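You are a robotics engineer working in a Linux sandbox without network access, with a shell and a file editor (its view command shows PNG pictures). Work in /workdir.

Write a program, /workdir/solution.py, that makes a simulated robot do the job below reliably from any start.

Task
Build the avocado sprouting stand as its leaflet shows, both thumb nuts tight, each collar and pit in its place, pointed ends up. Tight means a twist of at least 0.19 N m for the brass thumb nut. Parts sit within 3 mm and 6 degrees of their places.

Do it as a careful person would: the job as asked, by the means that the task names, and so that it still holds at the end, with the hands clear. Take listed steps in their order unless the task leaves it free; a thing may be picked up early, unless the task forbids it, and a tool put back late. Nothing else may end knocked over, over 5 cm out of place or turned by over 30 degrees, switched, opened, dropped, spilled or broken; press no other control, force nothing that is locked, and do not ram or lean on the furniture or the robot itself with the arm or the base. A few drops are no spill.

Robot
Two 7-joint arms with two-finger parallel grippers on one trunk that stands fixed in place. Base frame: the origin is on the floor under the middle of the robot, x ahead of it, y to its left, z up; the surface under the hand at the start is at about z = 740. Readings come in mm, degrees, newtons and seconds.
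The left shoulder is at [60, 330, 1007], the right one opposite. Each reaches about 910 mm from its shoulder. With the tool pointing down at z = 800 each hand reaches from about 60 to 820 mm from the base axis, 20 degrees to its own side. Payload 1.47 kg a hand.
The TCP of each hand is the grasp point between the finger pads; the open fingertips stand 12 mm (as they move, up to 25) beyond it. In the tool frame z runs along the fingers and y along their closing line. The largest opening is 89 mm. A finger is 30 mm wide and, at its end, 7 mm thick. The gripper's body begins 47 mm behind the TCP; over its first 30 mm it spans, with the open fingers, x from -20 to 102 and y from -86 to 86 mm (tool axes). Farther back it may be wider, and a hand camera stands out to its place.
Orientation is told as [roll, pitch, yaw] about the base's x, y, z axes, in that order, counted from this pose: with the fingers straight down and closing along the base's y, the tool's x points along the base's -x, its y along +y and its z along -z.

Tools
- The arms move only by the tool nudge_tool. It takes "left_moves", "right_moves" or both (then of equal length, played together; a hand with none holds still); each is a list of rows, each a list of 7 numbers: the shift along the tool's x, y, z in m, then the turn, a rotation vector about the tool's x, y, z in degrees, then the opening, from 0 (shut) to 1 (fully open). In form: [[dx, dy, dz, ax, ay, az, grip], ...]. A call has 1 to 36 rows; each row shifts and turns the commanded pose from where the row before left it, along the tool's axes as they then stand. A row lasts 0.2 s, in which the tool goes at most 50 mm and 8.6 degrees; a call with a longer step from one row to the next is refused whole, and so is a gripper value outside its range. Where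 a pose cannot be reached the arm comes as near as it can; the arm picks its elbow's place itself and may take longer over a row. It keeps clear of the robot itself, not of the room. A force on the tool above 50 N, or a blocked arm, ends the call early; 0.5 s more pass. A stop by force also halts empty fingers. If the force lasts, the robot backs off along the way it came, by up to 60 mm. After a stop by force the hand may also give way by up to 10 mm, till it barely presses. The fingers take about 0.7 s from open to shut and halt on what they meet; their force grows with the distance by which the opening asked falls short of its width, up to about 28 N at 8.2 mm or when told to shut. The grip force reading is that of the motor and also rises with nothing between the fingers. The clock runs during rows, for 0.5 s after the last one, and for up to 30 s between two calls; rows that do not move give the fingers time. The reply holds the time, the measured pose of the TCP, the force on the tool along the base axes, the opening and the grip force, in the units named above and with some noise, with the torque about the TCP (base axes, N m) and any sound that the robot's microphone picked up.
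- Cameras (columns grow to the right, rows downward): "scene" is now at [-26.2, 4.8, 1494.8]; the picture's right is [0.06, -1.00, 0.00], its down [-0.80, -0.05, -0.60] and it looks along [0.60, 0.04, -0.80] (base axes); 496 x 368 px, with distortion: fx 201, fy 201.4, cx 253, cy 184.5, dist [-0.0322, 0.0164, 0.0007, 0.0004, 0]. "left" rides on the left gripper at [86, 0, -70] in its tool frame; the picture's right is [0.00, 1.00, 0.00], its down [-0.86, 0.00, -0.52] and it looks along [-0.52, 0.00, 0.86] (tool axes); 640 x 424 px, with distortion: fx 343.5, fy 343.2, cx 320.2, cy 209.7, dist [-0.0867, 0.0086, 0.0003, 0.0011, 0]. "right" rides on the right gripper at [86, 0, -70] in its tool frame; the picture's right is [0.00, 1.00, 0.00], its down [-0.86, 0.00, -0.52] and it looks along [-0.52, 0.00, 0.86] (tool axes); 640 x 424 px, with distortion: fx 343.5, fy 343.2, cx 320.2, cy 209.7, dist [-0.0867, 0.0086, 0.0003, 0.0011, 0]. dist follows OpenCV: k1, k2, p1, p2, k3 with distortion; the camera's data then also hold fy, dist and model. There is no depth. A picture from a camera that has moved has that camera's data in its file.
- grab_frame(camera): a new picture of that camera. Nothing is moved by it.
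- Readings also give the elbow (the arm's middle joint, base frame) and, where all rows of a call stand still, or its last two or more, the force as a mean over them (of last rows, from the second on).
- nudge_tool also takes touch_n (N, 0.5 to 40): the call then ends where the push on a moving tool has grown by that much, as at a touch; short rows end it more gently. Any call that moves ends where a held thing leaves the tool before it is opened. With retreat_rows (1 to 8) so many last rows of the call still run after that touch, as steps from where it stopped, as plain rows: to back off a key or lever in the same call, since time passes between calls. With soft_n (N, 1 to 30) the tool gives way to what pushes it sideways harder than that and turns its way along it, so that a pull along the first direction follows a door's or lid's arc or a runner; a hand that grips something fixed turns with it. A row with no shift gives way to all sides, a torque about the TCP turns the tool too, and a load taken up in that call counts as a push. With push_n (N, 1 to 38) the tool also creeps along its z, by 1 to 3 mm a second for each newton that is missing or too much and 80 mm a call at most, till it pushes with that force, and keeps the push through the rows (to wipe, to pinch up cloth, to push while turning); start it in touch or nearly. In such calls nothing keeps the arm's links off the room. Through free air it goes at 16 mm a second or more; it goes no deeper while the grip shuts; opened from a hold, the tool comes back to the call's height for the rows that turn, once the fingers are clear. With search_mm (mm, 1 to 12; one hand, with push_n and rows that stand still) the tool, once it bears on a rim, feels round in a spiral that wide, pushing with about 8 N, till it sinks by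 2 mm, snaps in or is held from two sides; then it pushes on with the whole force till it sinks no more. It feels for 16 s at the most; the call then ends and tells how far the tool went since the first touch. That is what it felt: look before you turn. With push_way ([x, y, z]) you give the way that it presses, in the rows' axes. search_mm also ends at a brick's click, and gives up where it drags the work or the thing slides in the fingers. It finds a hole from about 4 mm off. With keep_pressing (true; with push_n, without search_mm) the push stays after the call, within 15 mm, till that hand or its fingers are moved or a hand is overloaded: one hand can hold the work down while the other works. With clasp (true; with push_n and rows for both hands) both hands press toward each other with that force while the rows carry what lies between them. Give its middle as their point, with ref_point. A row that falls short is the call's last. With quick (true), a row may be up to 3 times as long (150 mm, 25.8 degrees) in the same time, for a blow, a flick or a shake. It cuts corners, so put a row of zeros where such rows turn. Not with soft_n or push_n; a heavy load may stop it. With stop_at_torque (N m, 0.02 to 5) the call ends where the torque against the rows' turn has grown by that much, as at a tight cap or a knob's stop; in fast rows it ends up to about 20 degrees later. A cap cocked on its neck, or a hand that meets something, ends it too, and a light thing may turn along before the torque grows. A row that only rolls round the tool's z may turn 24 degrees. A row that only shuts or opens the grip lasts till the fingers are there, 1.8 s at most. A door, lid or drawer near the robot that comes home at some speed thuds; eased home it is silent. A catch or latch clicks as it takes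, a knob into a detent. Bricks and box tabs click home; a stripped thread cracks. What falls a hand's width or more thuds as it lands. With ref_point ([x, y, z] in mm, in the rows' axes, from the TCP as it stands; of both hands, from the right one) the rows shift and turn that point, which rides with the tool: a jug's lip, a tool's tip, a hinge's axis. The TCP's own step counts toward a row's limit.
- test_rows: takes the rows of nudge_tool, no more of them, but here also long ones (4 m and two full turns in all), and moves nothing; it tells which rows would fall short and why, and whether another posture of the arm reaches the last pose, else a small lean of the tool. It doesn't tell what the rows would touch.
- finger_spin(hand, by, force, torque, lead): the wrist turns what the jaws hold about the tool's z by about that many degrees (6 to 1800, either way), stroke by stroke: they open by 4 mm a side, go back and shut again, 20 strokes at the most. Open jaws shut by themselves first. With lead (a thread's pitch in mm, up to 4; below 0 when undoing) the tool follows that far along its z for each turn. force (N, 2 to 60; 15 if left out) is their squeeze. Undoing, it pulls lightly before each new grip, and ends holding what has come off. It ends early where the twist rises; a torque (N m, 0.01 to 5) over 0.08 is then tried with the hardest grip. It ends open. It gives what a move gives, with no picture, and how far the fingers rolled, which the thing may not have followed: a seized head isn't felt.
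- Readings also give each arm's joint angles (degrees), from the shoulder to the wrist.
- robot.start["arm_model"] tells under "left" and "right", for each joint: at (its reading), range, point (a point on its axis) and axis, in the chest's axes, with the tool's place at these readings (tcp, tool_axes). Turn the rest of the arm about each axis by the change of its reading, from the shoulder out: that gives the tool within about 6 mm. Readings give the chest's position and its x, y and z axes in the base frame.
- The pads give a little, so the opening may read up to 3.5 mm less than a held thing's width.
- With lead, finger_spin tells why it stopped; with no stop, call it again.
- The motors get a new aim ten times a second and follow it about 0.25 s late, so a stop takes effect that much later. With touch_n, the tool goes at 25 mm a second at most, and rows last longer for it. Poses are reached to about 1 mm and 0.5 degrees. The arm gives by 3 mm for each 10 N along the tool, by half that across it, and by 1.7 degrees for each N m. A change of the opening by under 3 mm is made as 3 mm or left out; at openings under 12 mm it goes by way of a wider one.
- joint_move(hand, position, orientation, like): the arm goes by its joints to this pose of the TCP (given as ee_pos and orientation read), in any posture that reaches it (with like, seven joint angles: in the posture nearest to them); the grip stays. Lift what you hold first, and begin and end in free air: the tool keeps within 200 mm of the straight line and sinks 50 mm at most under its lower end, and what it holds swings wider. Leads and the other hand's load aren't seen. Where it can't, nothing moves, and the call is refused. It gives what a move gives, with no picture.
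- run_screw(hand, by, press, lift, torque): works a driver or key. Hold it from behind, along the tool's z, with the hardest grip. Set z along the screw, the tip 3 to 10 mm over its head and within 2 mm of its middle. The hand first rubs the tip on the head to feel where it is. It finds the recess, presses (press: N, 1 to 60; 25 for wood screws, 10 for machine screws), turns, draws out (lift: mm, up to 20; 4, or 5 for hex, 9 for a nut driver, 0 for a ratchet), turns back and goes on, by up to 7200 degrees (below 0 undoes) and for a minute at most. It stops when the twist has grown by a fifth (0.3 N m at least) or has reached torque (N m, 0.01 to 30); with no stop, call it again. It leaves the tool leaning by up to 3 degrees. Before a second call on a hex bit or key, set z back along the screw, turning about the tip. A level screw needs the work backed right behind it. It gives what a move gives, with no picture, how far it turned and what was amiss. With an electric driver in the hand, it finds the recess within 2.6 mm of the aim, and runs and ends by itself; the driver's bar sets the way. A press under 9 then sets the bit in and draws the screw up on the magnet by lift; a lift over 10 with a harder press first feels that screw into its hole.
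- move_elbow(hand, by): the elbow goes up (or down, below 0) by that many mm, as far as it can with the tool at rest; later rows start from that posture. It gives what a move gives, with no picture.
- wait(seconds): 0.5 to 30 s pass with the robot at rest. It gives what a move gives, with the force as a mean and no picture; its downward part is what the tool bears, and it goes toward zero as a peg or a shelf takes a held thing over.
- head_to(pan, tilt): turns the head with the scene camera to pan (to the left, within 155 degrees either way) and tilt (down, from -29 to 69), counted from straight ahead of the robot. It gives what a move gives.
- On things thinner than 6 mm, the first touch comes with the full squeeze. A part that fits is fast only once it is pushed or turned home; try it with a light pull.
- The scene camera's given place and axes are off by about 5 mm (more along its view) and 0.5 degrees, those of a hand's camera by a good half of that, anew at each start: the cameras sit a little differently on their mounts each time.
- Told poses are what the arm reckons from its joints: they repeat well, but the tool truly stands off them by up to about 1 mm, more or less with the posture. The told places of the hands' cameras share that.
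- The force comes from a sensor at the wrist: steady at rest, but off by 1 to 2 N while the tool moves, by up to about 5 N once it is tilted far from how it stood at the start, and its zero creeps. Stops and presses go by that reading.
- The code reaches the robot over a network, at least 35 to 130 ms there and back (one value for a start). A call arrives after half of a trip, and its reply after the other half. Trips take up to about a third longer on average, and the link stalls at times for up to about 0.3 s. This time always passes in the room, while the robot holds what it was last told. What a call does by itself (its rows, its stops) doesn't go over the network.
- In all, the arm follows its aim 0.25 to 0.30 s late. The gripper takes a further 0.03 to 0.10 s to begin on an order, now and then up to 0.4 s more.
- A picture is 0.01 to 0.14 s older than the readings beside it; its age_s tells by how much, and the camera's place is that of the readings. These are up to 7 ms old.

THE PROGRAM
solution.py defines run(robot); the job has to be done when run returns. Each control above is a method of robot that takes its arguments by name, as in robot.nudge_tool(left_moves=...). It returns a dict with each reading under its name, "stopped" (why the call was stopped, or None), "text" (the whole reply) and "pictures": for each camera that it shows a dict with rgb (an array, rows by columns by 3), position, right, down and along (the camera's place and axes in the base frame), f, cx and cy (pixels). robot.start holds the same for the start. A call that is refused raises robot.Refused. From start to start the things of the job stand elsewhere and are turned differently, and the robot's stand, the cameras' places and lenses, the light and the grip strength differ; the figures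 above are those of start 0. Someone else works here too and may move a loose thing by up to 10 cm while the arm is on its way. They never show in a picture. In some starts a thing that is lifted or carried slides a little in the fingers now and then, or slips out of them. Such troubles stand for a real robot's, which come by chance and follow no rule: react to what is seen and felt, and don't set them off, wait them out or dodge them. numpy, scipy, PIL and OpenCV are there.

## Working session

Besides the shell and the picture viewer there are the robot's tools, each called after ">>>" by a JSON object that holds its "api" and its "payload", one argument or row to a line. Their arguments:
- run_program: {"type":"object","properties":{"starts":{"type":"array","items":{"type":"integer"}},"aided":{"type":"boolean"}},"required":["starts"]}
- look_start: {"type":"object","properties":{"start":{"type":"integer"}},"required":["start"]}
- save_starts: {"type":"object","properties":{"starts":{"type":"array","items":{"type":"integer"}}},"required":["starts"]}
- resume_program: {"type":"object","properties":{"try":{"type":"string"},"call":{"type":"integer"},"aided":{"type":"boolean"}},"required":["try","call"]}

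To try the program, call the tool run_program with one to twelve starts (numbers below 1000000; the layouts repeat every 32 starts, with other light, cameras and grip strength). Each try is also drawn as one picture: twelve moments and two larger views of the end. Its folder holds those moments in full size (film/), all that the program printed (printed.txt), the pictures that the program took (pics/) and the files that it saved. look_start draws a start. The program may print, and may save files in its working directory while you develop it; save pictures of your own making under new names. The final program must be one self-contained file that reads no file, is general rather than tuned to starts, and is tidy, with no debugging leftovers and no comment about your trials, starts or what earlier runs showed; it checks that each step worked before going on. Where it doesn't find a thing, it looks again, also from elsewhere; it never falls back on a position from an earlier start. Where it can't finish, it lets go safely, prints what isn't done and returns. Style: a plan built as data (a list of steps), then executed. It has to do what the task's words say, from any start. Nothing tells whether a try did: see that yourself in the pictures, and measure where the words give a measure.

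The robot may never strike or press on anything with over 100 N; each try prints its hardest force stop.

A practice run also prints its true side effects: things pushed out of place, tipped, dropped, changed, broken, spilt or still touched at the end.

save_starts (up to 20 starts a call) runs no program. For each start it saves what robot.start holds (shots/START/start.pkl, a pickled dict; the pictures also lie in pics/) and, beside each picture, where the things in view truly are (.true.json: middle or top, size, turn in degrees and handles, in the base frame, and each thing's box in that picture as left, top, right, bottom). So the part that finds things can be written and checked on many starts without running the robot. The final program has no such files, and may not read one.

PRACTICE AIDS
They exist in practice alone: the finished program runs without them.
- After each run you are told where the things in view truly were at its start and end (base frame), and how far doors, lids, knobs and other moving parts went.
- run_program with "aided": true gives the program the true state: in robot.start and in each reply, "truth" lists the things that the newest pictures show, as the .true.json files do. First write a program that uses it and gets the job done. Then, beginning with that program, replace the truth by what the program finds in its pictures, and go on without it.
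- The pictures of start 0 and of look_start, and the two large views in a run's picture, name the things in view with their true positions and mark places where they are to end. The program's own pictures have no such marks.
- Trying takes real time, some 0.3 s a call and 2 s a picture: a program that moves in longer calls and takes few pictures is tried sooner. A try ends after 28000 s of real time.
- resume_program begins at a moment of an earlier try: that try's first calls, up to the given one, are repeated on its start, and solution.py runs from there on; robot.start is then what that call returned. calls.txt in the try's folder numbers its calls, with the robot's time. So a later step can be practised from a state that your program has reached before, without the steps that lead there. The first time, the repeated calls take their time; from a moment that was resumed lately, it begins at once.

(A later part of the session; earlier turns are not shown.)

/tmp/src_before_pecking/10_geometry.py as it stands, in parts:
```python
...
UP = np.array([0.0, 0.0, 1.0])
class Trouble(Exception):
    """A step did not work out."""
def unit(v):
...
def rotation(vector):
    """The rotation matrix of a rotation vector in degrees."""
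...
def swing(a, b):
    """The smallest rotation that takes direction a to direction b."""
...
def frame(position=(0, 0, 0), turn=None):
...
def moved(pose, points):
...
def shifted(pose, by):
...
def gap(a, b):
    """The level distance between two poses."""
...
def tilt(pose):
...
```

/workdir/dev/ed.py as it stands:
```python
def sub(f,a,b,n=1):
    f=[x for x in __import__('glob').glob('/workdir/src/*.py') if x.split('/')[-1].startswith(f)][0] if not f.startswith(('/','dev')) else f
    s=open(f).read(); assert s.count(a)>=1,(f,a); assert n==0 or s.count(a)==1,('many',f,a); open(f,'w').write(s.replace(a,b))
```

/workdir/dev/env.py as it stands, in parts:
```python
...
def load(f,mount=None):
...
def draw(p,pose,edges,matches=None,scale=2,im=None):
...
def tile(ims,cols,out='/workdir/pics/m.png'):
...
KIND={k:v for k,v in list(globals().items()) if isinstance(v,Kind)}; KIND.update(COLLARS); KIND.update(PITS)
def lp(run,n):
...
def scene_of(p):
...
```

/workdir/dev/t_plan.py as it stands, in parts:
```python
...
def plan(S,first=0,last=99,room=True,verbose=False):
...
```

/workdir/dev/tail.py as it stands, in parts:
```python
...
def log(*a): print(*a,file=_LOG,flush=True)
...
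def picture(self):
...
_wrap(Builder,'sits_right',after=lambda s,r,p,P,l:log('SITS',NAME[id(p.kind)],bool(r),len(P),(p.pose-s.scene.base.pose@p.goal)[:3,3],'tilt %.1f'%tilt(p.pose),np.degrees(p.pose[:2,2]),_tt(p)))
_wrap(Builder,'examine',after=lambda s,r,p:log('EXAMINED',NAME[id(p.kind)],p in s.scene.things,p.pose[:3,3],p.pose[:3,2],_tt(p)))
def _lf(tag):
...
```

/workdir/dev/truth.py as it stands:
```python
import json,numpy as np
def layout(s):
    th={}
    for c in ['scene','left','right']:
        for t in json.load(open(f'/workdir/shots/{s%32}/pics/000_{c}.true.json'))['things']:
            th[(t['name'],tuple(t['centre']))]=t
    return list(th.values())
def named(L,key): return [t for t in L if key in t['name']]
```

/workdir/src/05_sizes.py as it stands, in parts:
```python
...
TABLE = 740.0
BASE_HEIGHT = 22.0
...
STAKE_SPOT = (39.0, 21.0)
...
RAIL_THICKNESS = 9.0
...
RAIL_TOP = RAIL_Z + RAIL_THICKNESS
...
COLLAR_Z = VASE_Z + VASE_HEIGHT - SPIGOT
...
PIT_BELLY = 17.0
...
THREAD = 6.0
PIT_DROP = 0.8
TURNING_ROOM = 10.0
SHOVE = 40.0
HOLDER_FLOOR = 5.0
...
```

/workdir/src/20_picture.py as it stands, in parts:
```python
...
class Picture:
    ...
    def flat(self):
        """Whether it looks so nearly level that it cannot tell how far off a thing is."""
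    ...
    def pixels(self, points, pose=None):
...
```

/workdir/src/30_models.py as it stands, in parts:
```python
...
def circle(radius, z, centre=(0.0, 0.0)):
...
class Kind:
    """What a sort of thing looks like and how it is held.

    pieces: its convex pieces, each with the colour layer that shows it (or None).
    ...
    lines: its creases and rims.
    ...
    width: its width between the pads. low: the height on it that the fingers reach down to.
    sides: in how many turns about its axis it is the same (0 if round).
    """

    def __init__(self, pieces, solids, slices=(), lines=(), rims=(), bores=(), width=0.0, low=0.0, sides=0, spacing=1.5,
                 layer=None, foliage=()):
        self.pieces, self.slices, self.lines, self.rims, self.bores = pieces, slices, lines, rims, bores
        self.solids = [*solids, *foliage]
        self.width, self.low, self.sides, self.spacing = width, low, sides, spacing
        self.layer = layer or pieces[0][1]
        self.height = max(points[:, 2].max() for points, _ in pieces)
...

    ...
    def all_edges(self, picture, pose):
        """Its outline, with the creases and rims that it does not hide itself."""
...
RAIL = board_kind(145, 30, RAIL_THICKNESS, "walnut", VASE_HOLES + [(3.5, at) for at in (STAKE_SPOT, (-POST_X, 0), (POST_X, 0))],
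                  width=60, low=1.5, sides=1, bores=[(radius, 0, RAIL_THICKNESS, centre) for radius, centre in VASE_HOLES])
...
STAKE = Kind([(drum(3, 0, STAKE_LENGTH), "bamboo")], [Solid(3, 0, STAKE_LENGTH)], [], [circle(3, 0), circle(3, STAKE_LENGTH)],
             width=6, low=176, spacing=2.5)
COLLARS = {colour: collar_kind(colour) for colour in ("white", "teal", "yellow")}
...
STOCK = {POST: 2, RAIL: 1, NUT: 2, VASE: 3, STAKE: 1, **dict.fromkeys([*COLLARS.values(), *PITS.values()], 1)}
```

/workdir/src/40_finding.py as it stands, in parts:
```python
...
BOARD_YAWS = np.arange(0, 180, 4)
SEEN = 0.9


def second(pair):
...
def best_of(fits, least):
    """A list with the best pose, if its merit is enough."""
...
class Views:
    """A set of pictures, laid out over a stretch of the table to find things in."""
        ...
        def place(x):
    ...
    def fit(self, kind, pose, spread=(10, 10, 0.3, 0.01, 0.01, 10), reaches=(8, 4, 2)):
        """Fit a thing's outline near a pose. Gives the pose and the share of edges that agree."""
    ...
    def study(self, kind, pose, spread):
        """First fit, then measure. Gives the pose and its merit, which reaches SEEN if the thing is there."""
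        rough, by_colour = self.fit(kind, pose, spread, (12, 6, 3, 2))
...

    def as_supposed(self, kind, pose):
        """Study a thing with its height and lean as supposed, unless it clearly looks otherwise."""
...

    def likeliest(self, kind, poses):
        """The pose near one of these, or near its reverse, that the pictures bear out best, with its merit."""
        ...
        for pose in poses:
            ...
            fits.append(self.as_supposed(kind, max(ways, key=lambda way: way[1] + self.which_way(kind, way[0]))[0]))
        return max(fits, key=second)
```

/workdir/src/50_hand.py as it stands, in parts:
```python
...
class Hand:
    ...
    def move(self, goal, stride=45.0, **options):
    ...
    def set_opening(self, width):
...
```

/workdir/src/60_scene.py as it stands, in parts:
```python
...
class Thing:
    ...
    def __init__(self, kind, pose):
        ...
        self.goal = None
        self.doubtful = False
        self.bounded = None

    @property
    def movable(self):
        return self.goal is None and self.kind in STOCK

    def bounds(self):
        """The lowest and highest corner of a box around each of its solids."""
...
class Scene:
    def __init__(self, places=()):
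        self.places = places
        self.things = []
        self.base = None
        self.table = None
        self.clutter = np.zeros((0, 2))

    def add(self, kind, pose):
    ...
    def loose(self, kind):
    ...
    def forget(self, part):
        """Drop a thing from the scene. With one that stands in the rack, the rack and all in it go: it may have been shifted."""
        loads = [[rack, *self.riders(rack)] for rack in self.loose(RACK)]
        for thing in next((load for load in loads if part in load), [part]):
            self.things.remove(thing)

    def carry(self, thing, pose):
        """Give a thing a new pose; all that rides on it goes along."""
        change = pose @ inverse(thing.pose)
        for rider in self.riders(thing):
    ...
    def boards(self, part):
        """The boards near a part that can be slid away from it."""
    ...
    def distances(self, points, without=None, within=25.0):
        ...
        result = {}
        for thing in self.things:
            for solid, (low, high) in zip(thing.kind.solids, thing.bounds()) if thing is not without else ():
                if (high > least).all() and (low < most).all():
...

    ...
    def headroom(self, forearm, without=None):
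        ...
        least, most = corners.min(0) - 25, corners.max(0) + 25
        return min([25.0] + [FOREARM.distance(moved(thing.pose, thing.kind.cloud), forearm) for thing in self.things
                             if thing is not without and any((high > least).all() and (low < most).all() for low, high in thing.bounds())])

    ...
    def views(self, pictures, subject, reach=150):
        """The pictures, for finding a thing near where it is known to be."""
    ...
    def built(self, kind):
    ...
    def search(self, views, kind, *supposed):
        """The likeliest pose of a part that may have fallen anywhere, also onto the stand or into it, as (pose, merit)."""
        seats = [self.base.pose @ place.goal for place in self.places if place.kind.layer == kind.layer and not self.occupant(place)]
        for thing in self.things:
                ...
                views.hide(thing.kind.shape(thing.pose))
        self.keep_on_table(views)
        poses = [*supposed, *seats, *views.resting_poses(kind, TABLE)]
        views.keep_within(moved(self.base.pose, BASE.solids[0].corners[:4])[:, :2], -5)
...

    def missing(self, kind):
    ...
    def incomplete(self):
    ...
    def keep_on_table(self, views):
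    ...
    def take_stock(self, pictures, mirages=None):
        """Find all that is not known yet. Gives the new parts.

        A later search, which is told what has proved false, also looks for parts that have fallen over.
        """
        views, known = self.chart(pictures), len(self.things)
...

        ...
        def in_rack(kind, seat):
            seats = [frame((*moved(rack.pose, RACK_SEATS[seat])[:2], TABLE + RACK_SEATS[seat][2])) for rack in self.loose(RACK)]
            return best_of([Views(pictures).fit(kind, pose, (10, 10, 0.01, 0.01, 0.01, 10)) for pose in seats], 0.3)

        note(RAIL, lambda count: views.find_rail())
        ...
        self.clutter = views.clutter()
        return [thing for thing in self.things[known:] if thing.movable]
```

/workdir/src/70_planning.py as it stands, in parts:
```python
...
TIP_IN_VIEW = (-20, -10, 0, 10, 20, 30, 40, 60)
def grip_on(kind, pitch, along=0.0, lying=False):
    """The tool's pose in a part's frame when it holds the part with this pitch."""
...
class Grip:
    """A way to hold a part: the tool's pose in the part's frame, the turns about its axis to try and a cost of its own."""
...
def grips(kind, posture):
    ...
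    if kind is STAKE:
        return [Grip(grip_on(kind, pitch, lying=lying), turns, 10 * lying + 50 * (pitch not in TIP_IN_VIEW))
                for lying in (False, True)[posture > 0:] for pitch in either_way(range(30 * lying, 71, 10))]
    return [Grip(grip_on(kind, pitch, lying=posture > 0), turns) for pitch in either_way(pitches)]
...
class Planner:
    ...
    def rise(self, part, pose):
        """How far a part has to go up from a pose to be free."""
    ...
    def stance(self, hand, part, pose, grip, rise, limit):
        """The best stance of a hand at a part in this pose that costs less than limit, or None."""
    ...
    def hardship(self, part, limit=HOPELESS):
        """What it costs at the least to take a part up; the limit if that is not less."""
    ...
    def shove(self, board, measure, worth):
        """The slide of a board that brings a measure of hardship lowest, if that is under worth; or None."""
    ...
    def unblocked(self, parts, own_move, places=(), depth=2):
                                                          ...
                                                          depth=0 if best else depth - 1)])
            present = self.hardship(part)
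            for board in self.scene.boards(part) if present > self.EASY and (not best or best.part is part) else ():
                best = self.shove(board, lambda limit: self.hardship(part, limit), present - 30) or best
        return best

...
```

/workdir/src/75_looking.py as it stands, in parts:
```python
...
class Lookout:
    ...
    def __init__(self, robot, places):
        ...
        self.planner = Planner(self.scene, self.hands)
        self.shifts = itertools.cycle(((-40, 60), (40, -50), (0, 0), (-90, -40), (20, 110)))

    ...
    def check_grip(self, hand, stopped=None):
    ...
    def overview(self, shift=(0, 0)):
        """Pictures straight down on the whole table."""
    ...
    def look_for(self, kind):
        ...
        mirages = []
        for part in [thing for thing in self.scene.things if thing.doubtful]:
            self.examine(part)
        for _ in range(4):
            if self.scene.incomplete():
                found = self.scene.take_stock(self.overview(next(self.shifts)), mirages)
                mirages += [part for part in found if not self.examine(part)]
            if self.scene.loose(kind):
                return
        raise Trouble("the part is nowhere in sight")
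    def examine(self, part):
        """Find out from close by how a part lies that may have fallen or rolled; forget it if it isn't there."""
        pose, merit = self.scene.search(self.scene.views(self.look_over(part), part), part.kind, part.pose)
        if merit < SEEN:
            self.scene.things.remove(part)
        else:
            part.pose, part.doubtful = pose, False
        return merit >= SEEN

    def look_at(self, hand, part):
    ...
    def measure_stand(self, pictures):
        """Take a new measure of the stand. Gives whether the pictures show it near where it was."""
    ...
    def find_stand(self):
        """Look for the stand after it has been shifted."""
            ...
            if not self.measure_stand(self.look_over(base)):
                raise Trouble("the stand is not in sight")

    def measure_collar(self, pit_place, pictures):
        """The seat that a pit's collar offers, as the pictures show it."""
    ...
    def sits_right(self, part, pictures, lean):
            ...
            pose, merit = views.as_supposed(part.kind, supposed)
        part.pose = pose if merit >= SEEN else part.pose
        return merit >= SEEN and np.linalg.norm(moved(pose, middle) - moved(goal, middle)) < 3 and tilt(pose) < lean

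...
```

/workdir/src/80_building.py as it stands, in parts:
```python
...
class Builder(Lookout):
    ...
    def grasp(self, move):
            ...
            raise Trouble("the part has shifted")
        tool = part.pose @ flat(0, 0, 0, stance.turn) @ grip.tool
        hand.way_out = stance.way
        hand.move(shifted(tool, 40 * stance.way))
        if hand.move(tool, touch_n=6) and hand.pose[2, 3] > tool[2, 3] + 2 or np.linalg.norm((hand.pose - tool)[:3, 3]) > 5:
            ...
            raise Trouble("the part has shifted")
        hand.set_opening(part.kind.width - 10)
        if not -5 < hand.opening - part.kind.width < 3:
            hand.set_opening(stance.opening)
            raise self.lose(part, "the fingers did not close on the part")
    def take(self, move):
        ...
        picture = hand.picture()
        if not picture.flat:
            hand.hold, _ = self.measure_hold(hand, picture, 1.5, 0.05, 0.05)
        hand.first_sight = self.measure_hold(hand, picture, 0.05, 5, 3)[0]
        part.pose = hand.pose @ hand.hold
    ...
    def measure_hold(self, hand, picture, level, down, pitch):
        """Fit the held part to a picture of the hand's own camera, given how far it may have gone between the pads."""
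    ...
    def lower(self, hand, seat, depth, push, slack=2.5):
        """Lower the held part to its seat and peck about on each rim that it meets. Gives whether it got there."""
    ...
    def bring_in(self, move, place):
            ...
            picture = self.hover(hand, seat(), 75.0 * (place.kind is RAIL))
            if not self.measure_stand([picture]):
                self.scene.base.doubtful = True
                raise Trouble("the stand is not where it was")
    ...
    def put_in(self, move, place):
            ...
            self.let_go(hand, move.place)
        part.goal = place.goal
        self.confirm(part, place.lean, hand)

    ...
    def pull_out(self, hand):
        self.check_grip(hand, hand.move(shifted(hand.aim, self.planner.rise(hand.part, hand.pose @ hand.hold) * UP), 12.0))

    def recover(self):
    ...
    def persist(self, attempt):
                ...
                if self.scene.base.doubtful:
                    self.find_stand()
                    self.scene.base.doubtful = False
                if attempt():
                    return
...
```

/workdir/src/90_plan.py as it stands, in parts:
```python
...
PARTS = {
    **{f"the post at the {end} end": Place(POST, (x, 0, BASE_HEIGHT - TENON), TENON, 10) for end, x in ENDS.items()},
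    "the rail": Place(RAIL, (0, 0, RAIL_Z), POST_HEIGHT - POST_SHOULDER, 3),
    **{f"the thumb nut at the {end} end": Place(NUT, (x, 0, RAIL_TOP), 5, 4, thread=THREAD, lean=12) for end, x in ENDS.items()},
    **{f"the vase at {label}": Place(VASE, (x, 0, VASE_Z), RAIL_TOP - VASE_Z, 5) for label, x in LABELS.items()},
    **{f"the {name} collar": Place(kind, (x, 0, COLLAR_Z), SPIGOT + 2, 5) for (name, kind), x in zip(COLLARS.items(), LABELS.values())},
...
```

```bash
cd /workdir && cat > /tmp/e1.py <<'E'
exec(open('dev/ed.py').read())
sub('70','''        return [Grip(grip_on(kind, pitch, lying=lying), turns, 10 * lying + 50 * (pitch not in TIP_IN_VIEW))
''','''        return [Grip(frame((0, 0, -24 * lying)) @ grip_on(kind, pitch, lying=lying), turns, 60 * (lying > posture) + 50 * (pitch not in TIP_IN_VIEW))
''')
sub('70','''            present = self.hardship(part)
            for board in self.scene.boards(part) if present > self.EASY and (not best or best.part is part) else ():
                best = self.shove(board, lambda limit: self.hardship(part, limit), present - 30) or best
''','''            present = self.hardship(part)
            for board in self.scene.boards(part) if present > self.EASY and (not best or best.part is part or not best.part.kind.stands) else ():
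                best = self.shove(board, lambda limit: self.hardship(part, limit), present - 30) or best
''')
sub('60','''            return best_of([Views(pictures).fit(kind, pose, (10, 10, 0.01, 0.01, 0.01, 10)) for pose in seats], 0.3)
''','''            fits = [Views(pictures).fit(kind, pose, (10, 10, 0.01, 0.01, 0.01, 10)) for pose in seats]
            return best_of(fits, 0.3) or (seats if mirages is not None else [])
''')
sub('60','''        A later search, which is told what has proved false, also looks for parts that have fallen over.
''','''        A later search is told what has proved false. It also looks for parts that have fallen over,
        and supposes the rack to hold what it does not show clearly.
''')
sub('75','''        self.shifts = itertools''','''        self.stand_just_found = False
        self.shifts = itertools''')
sub('75','''                raise Trouble("the stand is not in sight")
''','''                raise Trouble("the stand is not in sight")
        base.doubtful, self.stand_just_found = False, True
''')
sub('80','''                    self.find_stand()
                    self.scene.base.doubtful = False
''','''                    self.find_stand()
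''')
sub('80','''            if not self.measure_stand([picture]):
''','''            if not self.measure_stand([picture]) and not self.stand_just_found:
''')
sub('80','''        part.goal = place.goal
''','''        part.goal, self.stand_just_found = place.goal, False
''')
sub('80','''        tool = part.pose @ flat(0, 0, 0, stance.turn) @ grip.tool
        hand.way_out = stance.way
''','''        in_collar = part.kind.layer == "pit" and part.pose[2, 3] > TABLE + COLLAR_Z
        tool = shifted(part.pose @ flat(0, 0, 0, stance.turn) @ grip.tool, RIM_ROOM * in_collar * UP)
        hand.way_out = stance.way
''')
sub('80','''        hand.set_opening(part.kind.width - 10)
        if not -5 < hand.opening - part.kind.width < 3:
''','''        before = hand.pose
        hand.set_opening(part.kind.width - 10)
        if not -5 < hand.opening - part.kind.width < 3 or gap(hand.pose, before) > 3:
''')
sub('80','''        if not picture.flat:
            hand.hold, _ = self.measure_hold(hand, picture, 1.5, 0.05, 0.05)
''','''        level, agreement = self.measure_hold(hand, picture, 1.5, 0.05, 0.05)
        anyhow, better = self.measure_hold(hand, picture, 4, 5, 6)
        hand.hold = anyhow if better > agreement + 0.25 else hand.hold if picture.flat else level
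''')
sub('05','PIT_DROP = 0.8\n','PIT_DROP = 0.8\nRIM_ROOM = 1.2\n')
sub('40','''    def likeliest(self, kind, poses):''','''    def tumbled(self, kind, pose):
        """The pose that fits a pit best if it is turned every way about its belly."""
        belly = frame(moved(pose, (0, 0, PIT_BELLY)))
        ways = [flat(0, 0, 0, yaw) @ frame(turn=rotation((0, lean, 0))) for lean in (30, 70, 110, 150) for yaw in range(0, 360, 60)]
        return max((self.fit(kind, belly @ way @ frame((0, 0, -PIT_BELLY)), (3, 3, 3, 12, 12, 12)) for way in ways), key=second)[0]

    def likeliest(self, kind, poses):''')
sub('40','''        return max(fits, key=second)
''','''        pose, merit = max(fits, key=second)
        if kind.layer == "pit" and 0.6 < merit < CLEARLY:
            fits.append(self.as_supposed(kind, self.tumbled(kind, pose)))
        return max(fits, key=second)
''')
sub('40','SEEN = 0.9\n','SEEN = 0.9\nCLEARLY = 1.65\n')
E
python /tmp/e1.py && cat > dev/t_step.py <<'E'
# t_step.py RUN step [n]: plan from a saved state
import sys; sys.argv,A=sys.argv[:1],sys.argv[1:]
__name__='x'; exec(open('/workdir/dev/t_plan.py').read())
d=pickle.load(open(glob.glob(f'/workdir/runs/{A[0]}*/s{int(A[1]):02d}.pkl')[0],'rb')); S=Scene(list(PARTS.values())); S.table=d['table']; S.clutter=d['clutter']
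for n,v in d['things']:
    t=S.add(KIND[n],v['pose']); vars(t).update(v)
    if t.goal is not None: t.goal=[p.goal for p in PARTS.values() if p.kind is t.kind and np.allclose(p.goal,t.goal)][0]
    if n=='BASE': S.base=t
print(plan(S,int(A[1]),int(A[1])+int(A[2]) if len(A)>2 else int(A[1])+1,room=False,verbose=True))
E
python dev/t_step.py 019_start141 9 6 & python dev/t_step.py 019_start158 14; wait
cat > /tmp/t2.py <<'E'
exec(open('/workdir/dev/env.py').read())
def ex(run,ns,name,guess=None):
    P=[lp(run,n) for n in ns]; S=scene_of(P[0]); S.places=list(PARTS.values()); S.table=np.array([[235,-590],[1000,-590],[1000,650],[235,650]],np.float32)
    for t in S.things:
        if t.goal is not None: t.goal=[p.goal for p in PARTS.values() if p.kind is t.kind and np.allclose(p.goal,t.goal)][0]
    part=[t for t in S.things if t.name==name][0]; t0=time.time()
    pose,m=S.search(S.views(P,part),part.kind,part.pose)
    tr=[t for t in P[0].truth if name.lower() in t['name']]
    print(run,ns,'merit %.2f'%m,pose[:3,3].round(1),'mid',moved(pose,(0,0,part.kind.height/2)).round(1),pose[:3,2].round(2),'tilt %.1f'%tilt(pose),[(t['centre'],t['tilt']) for t in tr],'%.0fs'%(time.time()-t0))
if __name__=='__main__':
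    ex('019_start135',(115,116,117),'bare'); ex('019_start158',(212,213,214),'STAKE'); ex('019_start158',(232,233,234),'STAKE')
E
cp /tmp/t2.py dev/t_examine.py; python dev/t_examine.py
```

```text
STAK:r60/60c128 [9s max 9]
RACK>T:r0/0c24[-20.   0.] teal:r20/20c16 yell:r0/-0c1 bare:r10/10c34 spro:r20/20c29 leaf:l-22/70c103 STAK:r10/10c13 [18s max 10]
019_start135 (115, 116, 117) merit 1.87 [626.6 -28.7 865.2] mid [630.  -49.  871.1] [ 0.16 -0.95  0.27] tilt 74.1 [([630.0, -48.0, 871.0], 73)] 6s
019_start158 (212, 213, 214) merit 1.93 [689.6  61.1 750.6] mid [706.9  52.  848.6] [ 0.17 -0.09  0.98] tilt 11.3 [([704.0, 61.0, 861.0], 11)] 4s
019_start158 (232, 233, 234) merit 1.74 [690.9  55.2 740.9] mid [703.6  55.5 840.1] [0.13 0.   0.99] tilt 7.3 [([704.0, 61.0, 861.0], 11)] 5s
```

```bash
cd /workdir && cat > /tmp/t3.py <<'E'
__name__='x'; exec(open('/workdir/dev/t_examine.py').read())
run='019_start158'; P=[lp(run,n) for n in (212,213,214)]; S=scene_of(P[0]); part=[t for t in S.things if t.name=='STAKE'][0]
hole=moved(S.base.pose,(*STAKE_SPOT,RAIL_TOP-4.5)); ims=[]
V=S.views(P,part); best=[]
for yaw in range(0,360,45):
    R=rotation((0,0,yaw))@rotation((0,10,0)); T=frame(hole-R[:,2]*(RAIL_TOP-4.5-BASE_HEIGHT)/R[2,2],R)
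    pose,m=V.study(STAKE,T,(1,1,0.3,8,8,8)); print(yaw,'%.2f'%m,moved(pose,(0,0,100)).round(1),pose[:3,2].round(2)); best.append((pose,m))
pose=max(best,key=second)[0]
W=frame([689.6,61.1,750.6],swing(UP,unit(np.array([.17,-.09,.98]))))
for p in P:
    im=draw(p,pose,STAKE.all_edges(p,pose),scale=1)
    for u in p.pixels(moved(W,[(0,0,z) for z in range(0,201,10)])): cv2.circle(im,tuple(map(int,u)),1,(0,0,255),-1)
    ims.append(im)
tile(ims,2)
E
python /tmp/t3.py
```

```text
0 1.70 [703.5  61.  860.2] [ 0.17 -0.08  0.98]
45 0.59 [700.7  66.5 860.6] [0.07 0.1  0.99]
90 0.61 [699.1  69.2 860.3] [0.02 0.19 0.98]
135 0.33 [693.9  67.9 860.8] [-0.13  0.1   0.99]
180 0.31 [692.4  62.9 860.3] [-0.17  0.01  0.98]
225 0.58 [692.4  58.8 860.6] [-0.09 -0.16  0.98]
270 0.55 [695.   57.4 860.6] [-0.03 -0.18  0.98]
315 0.70 [703.8  60.6 860.5] [ 0.19 -0.13  0.97]
```

View /workdir/pics/m.png

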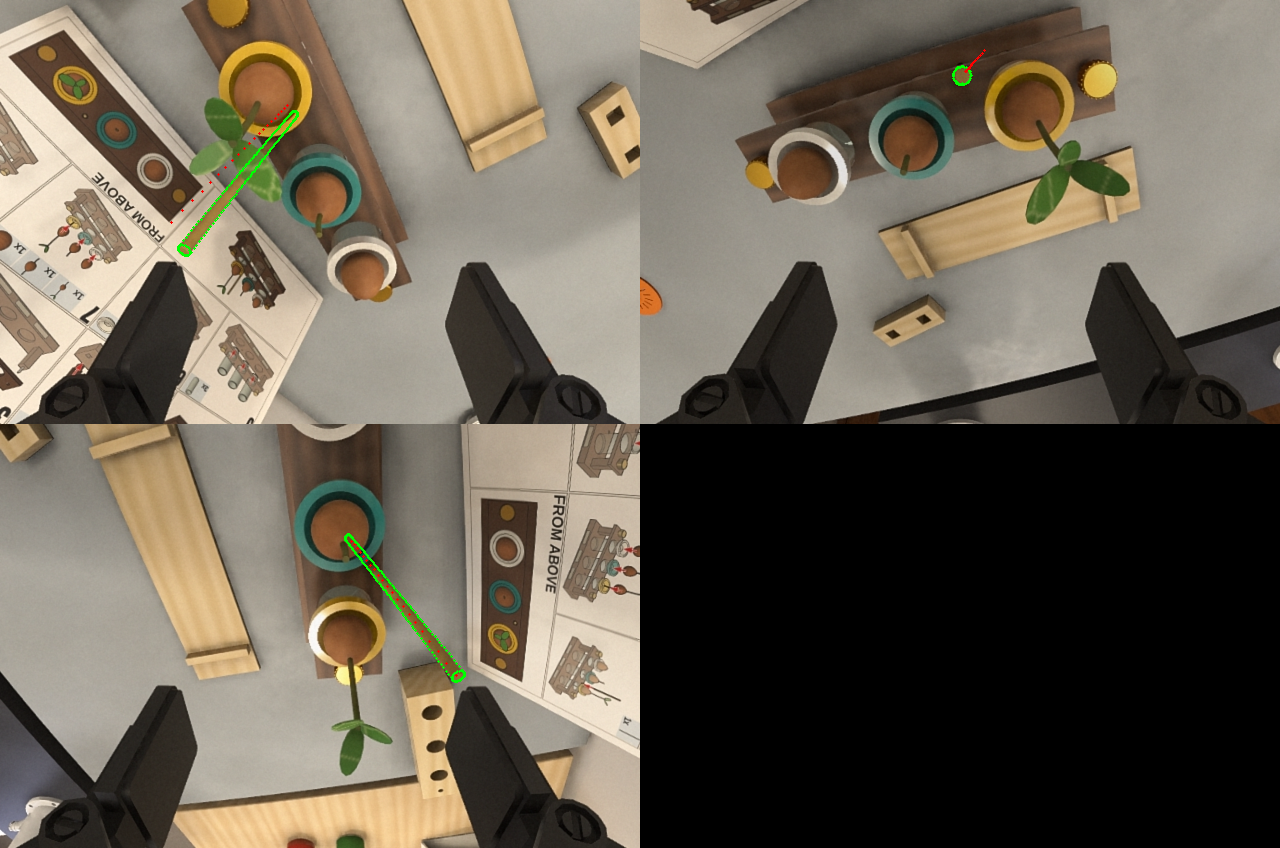

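```bash
cd /workdir && grep -n -B4 -A3 "out of reach" runs/019_start158/log.txt | cut -c1-180 | head -50
```

```text
983-  #805 t1743 r nudge_ n7  p[ 433.7 -159.3 1046.4] a[179.9  31.   -0.3] F[-0.5  0.1  0.5] w88.8  
984-STOCK [('LEAFLET', 814, 89, 740), ('BASE', 681, 105, 740), ('HOLDER', 412, 262, 740), ('REST', 517, 87, 741), ('RACK', 748, -212, 741), ('STAKE', 723, -22, 837)] [array([ 0.4, 
985-  #807 t1750 r nudge_ n9  p[ 338.6 -469.6 1070.3] a[159.7  15.   -0.4] F[-0.6  0.4  0.3] w88.8  q[ -6 -48 -15 142 -12  70   5]
986-  #808 t1755 l nudge_ n22  p[692.   76.  963.8] a[58.1 -0.1 -1.9] F[ 3.  -1.4 17.1] w88.3  q[  26   47   -9   50    7   82 -103]
987:TROUBLE the left hand did not get to its pose (out of reach)
988-  NO MOVE
989-TROUBLE no hand can get at the part
990-  #809 t1764 l nudge_ n19  p[ 409.2  330.7 1043.9] a[180.   29.1  -1. ] F[0.3 0.9 0.8] w88.3  q[  4 -49  -3 155  -5  46   4]
991-  #810 t1765 l joint_ n0  p[ 412.   329.8 1046.2] a[-179.8   30.9   -0.2] F[0.5 1.  0.8] w88.3  
992-  #811 t1770 l nudge_ n19  p[690.3  75.2 965.2] a[57.7  0.1 -2.2] F[ 2.6 -1.6 14.7] w89.1  q[  25   46   -7   52    5   81 -102]
993:TROUBLE the left hand did not get to its pose (out of reach)
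994-  #812 t1774 l nudge_ n19  p[ 410.   329.6 1044.6] a[-180.    29.6   -1.5] F[0.4 1.2 1. ] w88.3  q[  3 -49  -2 155  -5  45   4]
995-  #813 t1775 l joint_ n0  p[ 412.   330.1 1046.5] a[-179.7   31.1    0. ] F[0.6 1.1 0.8] w88.3  
996-  #814 t1780 l nudge_ n19  p[689.7  74.5 964.5] a[57.7 -0.  -1.8] F[ 2.7 -1.7 15.8] w88.8  q[  25   46   -7   51    6   82 -102]
997:TROUBLE the left hand did not get to its pose (out of reach)
998:TROUBLE the left hand did not get to its pose (out of reach)
999-  #815 t1784 l nudge_ n21  p[ 338.3  470.4 1071.4] a[-160.    14.1   -1.5] F[0.4 1.4 1.1] w88.3  q[ -4 -48 -15 141 -14  72   7]
1000-END t1784 cpu 155 pics 268
```

```bash
cd /workdir && cat > /tmp/t4.py <<'E'
import glob,re,collections,numpy as np
D=collections.defaultdict(list)
for f in glob.glob('/workdir/runs/01[789]_*/log.txt'):
    L=open(f).read().split('\n')
    for i,l in enumerate(L):
        m=re.match(r'    study (\w+) p\[(\d+)\] ag([\d.]+)',l)
        if m and i+1<len(L) and not L[i+1].startswith(('TROUBLE the part is not','    study','SITS')): D[m[1]].append(float(m[3]))
for k,v in D.items(): print(k,len(v),np.sort(v)[:8],np.median(v))
E
python /tmp/t4.py
```

```text
POST 55 [1.28 1.29 1.34 1.46 1.54 1.63 1.74 1.78] 1.86
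leafy 109 [0.64 1.22 1.27 1.3  1.36 1.39 1.44 1.48] 1.85
RAIL 28 [1.74 1.77 1.77 1.78 1.79 1.8  1.8  1.81] 1.8250000000000002
NUT 72 [0.05 1.2  1.42 1.46 1.47 1.48 1.48 1.48] 1.66
VASE 78 [1.4  1.42 1.44 1.45 1.46 1.46 1.46 1.49] 1.69
white 33 [0.84 1.02 1.06 1.16 1.21 1.27 1.32 1.34] 1.53
teal 27 [1.33 1.57 1.61 1.61 1.62 1.62 1.62 1.62] 1.73
yellow 26 [0.74 1.01 1.53 1.54 1.55 1.56 1.65 1.71] 1.8
bare 86 [1.04 1.25 1.56 1.65 1.68 1.74 1.75 1.77] 1.9049999999999998
sprouted 56 [1.73 1.73 1.76 1.78 1.78 1.78 1.79 1.79] 1.9249999999999998
STAKE 36 [1.25 1.33 1.34 1.34 1.51 1.54 1.63 1.64] 1.76
BASE 9 [1.71 1.92 1.95 1.97 1.97 1.98 1.99 1.99] 1.97
RACK 9 [0.84 1.08 1.15 1.22 1.28 1.32 1.77 1.8 ] 1.28
```

```bash
cd /workdir && cat > /tmp/e2.py <<'E'
exec(open('dev/ed.py').read())
sub('60','''        self.doubtful = False
        self.bounded = None
''','''        self.doubtful = self.lost = False
        self.bounded = None
''')
sub('60','return self.goal is None and self.kind in STOCK','return self.goal is None and self.kind in STOCK and not self.lost')
sub('60','''        self.things = []
        self.base = None
''','''        self.things = []
        self.shadows = []
        self.base = None
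''')
sub('60','''        """Drop a thing from the scene. With one that stands in the rack, the rack and all in it go: it may have been shifted."""
''','''        """Drop a thing from the scene. With one that stands in the rack, the rack and all in it go: it may have been shifted.

        A tall part leaves a shadow, which the hands keep clear of till the part is found again.
        """
''')
sub('60','''            self.things.remove(thing)

    def carry''','''            self.things.remove(thing)
            thing.lost = True
            self.shadows += [thing] * (thing.kind.height > 60 and thing.kind in STOCK)

    def carry''')
sub('60','''        for thing in self.things:
            for solid, (low, high) in zip(thing.kind.solids, thing.bounds()) if thing is not without else ():''','''        for thing in self.things + self.shadows:
            for solid, (low, high) in zip(thing.kind.solids, thing.bounds()) if thing is not without else ():''')
sub('60','forearm) for thing in self.things\n','forearm) for thing in self.things + self.shadows\n')
sub('60','''        self.keep_on_table(views)
        poses = [*supposed''','''        if kind is STAKE and self.built(RAIL):
            pose, merit = views.leaning_stake(self.base.pose)
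            if merit > kind.seen + 0.2:
                return pose, merit
        self.keep_on_table(views)
        poses = [*supposed''')
sub('40','''    def tumbled(self''','''    def leaning_stake(self, base):
        """The stake as it may lean in the rail's hole with its tip on the base, as (pose, merit)."""
        depth = RAIL_TOP - RAIL_THICKNESS / 2 - BASE_HEIGHT
        hole = base @ frame((*STAKE_SPOT, BASE_HEIGHT + depth))
        poses = [hole @ flat(0, 0, 0, yaw) @ frame(turn=rotation((0, 10, 0))) @ frame((0, 0, -depth - 1)) for yaw in range(0, 360, 30)]
        return max((self.study(STAKE, pose, (1, 1, 0.3, 8, 8, 8)) for pose in poses), key=second)

    def tumbled(self''')
sub('40','SEEN = 0.9\nCLEARLY = 1.65\n','CLEARLY = 1.65\n')
sub('40','which reaches SEEN if the thing is there','which is high if the thing is there')
sub('30','layer=None, foliage=()):','layer=None, foliage=(), seen=0.9):')
sub('30','''        self.width, self.low, self.sides, self.spacing = width, low, sides, spacing
''','''        self.width, self.low, self.sides, self.spacing, self.seen = width, low, sides, spacing, seen
''')
sub('30','''(0 if round).
''','''(0 if round). seen: the least merit of a fit that shows it.
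''')
sub('30','width=6, low=176, spacing=2.5)','width=6, low=176, spacing=2.5, seen=1.15)')
sub('75','''        if merit < SEEN:
            self.scene.things.remove(part)
        else:
            part.pose, part.doubtful = pose, False
        return merit >= SEEN
''','''        if merit < part.kind.seen:
            self.scene.things.remove(part)
            return False
        part.pose, part.doubtful = pose, False
        self.scene.shadows = [shadow for shadow in self.scene.shadows if self.scene.missing(shadow.kind) >= (shadow.kind is part.kind)]
        return True
''')
sub('75','        if merit < SEEN:\n            return None','        if merit < kind.seen:\n            return None')
sub('75','''        part.pose = pose if merit >= SEEN else part.pose
        return merit >= SEEN and np''','''        if merit < part.kind.seen:
            return False
        part.pose = pose
        return np''')
sub('80','''        self.check_grip(hand, hand.move(shifted(hand.aim, self.planner.rise(hand.part, hand.pose @ hand.hold) * UP), 12.0))
''','''        """Lift the held part till it is free; a tall one that leans in a hole comes out along its axis."""
        pose = hand.pose @ hand.hold
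        way = pose[:3, 2] if tilt(pose) < 30 and hand.part.kind.height > 60 else UP
        self.check_grip(hand, hand.move(shifted(hand.aim, self.planner.rise(hand.part, pose) * way), 12.0))
''')
E
python /tmp/e2.py && grep -n SEEN src/* dev/tail.py; sed -n '/def examine/,/return True/p' src/75*
```

```text
    def examine(self, part):
        """Find out from close by how a part lies that may have fallen or rolled; forget it if it isn't there."""
        pose, merit = self.scene.search(self.scene.views(self.look_over(part), part), part.kind, part.pose)
        if merit < part.kind.seen:
            self.scene.things.remove(part)
            return False
        part.pose, part.doubtful = pose, False
        self.scene.shadows = [shadow for shadow in self.scene.shadows if self.scene.missing(shadow.kind) >= (shadow.kind is part.kind)]
        return True
```

```bash
cd /workdir && cat > /tmp/e3.py <<'E'
exec(open('dev/ed.py').read())
sub('75','''        """Find out from close by how a part lies that may have fallen or rolled; forget it if it isn't there."""''','''        """Find out from close by how a part lies that may have fallen or rolled. Gives whether it is there."""''')
sub('75','''        if merit < part.kind.seen:
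            self.scene.things.remove(part)
            return False
        part.pose, part.doubtful = pose, False
        self.scene.shadows = [shadow for shadow in self.scene.shadows if self.scene.missing(shadow.kind) >= (shadow.kind is part.kind)]
        return True
''','''        if merit >= part.kind.seen:
            part.pose, part.doubtful = pose, False
        return merit >= part.kind.seen
''')
sub('75','''        for part in [thing for thing in self.scene.things if thing.doubtful]:
            self.examine(part)
        for _ in range(4):
            if self.scene.incomplete():
                found = self.scene.take_stock(self.overview(next(self.shifts)), mirages)
                mirages += [part for part in found if not self.examine(part)]
            if self.scene.loose(kind):
''','''        for part in list(self.scene.things):
            if part.doubtful and not part.lost and not self.examine(part):
                self.scene.forget(part)
        for _ in range(4):
            for part in self.scene.take_stock(self.overview(next(self.shifts)), mirages) if self.scene.incomplete() else ():
                if not self.examine(part):
                    self.scene.things.remove(part)
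                    mirages.append(part)
            self.scene.shadows = [shadow for shadow in self.scene.shadows if self.scene.missing(shadow.kind)]
            if self.scene.loose(kind):
''')
sub('60','''        return [thing for thing in self.things[known:] if thing.movable]''','''        found = [thing for thing in self.things[known:] if thing.movable]
        for part in found:
            part.doubtful = mirages is not None
        return found''')
E
python /tmp/e3.py && sed -i "s/log('EXAMINED',NAME\[id(p.kind)\],p in s.scene.things,/log('EXAMINED',NAME[id(p.kind)],r,/" dev/tail.py && python dev/t_examine.py && cat dev/build.sh && dev/build.sh dev && python -c "import solution" ; rm -f log.txt; free -m; nproc; df -h /workdir | tail -1
```

```text
019_start135 (115, 116, 117) merit 1.87 [626.6 -28.7 865.2] mid [630.  -49.  871.1] [ 0.16 -0.95  0.27] tilt 74.1 [([630.0, -48.0, 871.0], 73)] 6s
019_start158 (212, 213, 214) merit 1.93 [689.6  61.1 750.6] mid [706.9  52.  848.6] [ 0.17 -0.09  0.98] tilt 11.3 [([704.0, 61.0, 861.0], 11)] 5s
019_start158 (232, 233, 234) merit 1.74 [690.9  55.2 740.9] mid [703.6  55.5 840.1] [0.13 0.   0.99] tilt 7.3 [([704.0, 61.0, 861.0], 11)] 6s
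#!/bin/bash
# build.sh [dev [extra python]]
cd /workdir; python - "$@" <<'P'
import glob,sys
parts=[open(f).read().strip('\n') for f in sorted(glob.glob('src/*.py'))]
s=parts[0]+'\n\n'+'\n\n\n'.join(parts[1:])+'\n'
if len(sys.argv)>1: s+=open('dev/tail.py').read()+'\n'+'\n'.join(sys.argv[2:])+'\n'
compile(s,'solution.py','exec'); open('solution.py','w').write(s); print(len(s.splitlines()),'lines')
P
2399 lines
               total        used        free      shared  buff/cache   available
Mem:            3987         465        3426          13         365        3521
Swap:              0           0           0
2
/dev/vda        252G  6.9G   75G   9% /
```

```bash
cd /workdir && cat > /tmp/e4.py <<'E'
exec(open('dev/ed.py').read())
blk='''        if kind is STAKE and self.built(RAIL):
            pose, merit = views.leaning_stake(self.base.pose)
            if merit > kind.seen + 0.2:
                return pose, merit
'''
sub('60',blk,'')
sub('60','''        seats = [self.base.pose @ place.goal for place in self.places if''',blk+'''        seats = [self.base.pose @ place.goal for place in self.places if''')
E
python /tmp/e4.py; python dev/t_examine.py; cat > /tmp/t5.py <<'E'
__name__='x'; exec(open('/workdir/dev/t_examine.py').read())
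# false positives of the leaning stake: final views without a stake
for run,ns in (('019_start158',(153,154,155)),('019_start158',range(196,204)),('019_start158',range(145,153)),('019_start135',range(120,128))):
    P=[lp(run,n) for n in ns]; S=scene_of(P[0]); print(run,ns,Views(P).leaning_stake(S.base.pose)[1])
E
python /tmp/t5.py; dev/build.sh dev
```

```text
019_start135 (115, 116, 117) merit 1.87 [626.6 -28.7 865.2] mid [630.  -49.  871.1] [ 0.16 -0.95  0.27] tilt 74.1 [([630.0, -48.0, 871.0], 73)] 6s
019_start158 (212, 213, 214) merit 1.89 [686.4  68.7 761.9] mid [703.5  61.  860.1] [ 0.17 -0.08  0.98] tilt 10.8 [([704.0, 61.0, 861.0], 11)] 3s
019_start158 (232, 233, 234) merit 1.72 [688.7  62.7 761.4] mid [704.6  58.1 860. ] [ 0.16 -0.05  0.99] tilt 9.5 [([704.0, 61.0, 861.0], 11)] 3s
019_start158 (153, 154, 155) 1.1142160380108757
019_start158 range(196, 204) 1.2333312685396831
019_start158 range(145, 153) 0.513433784864317
019_start135 range(120, 128) 0.3625708424396595
2399 lines
```

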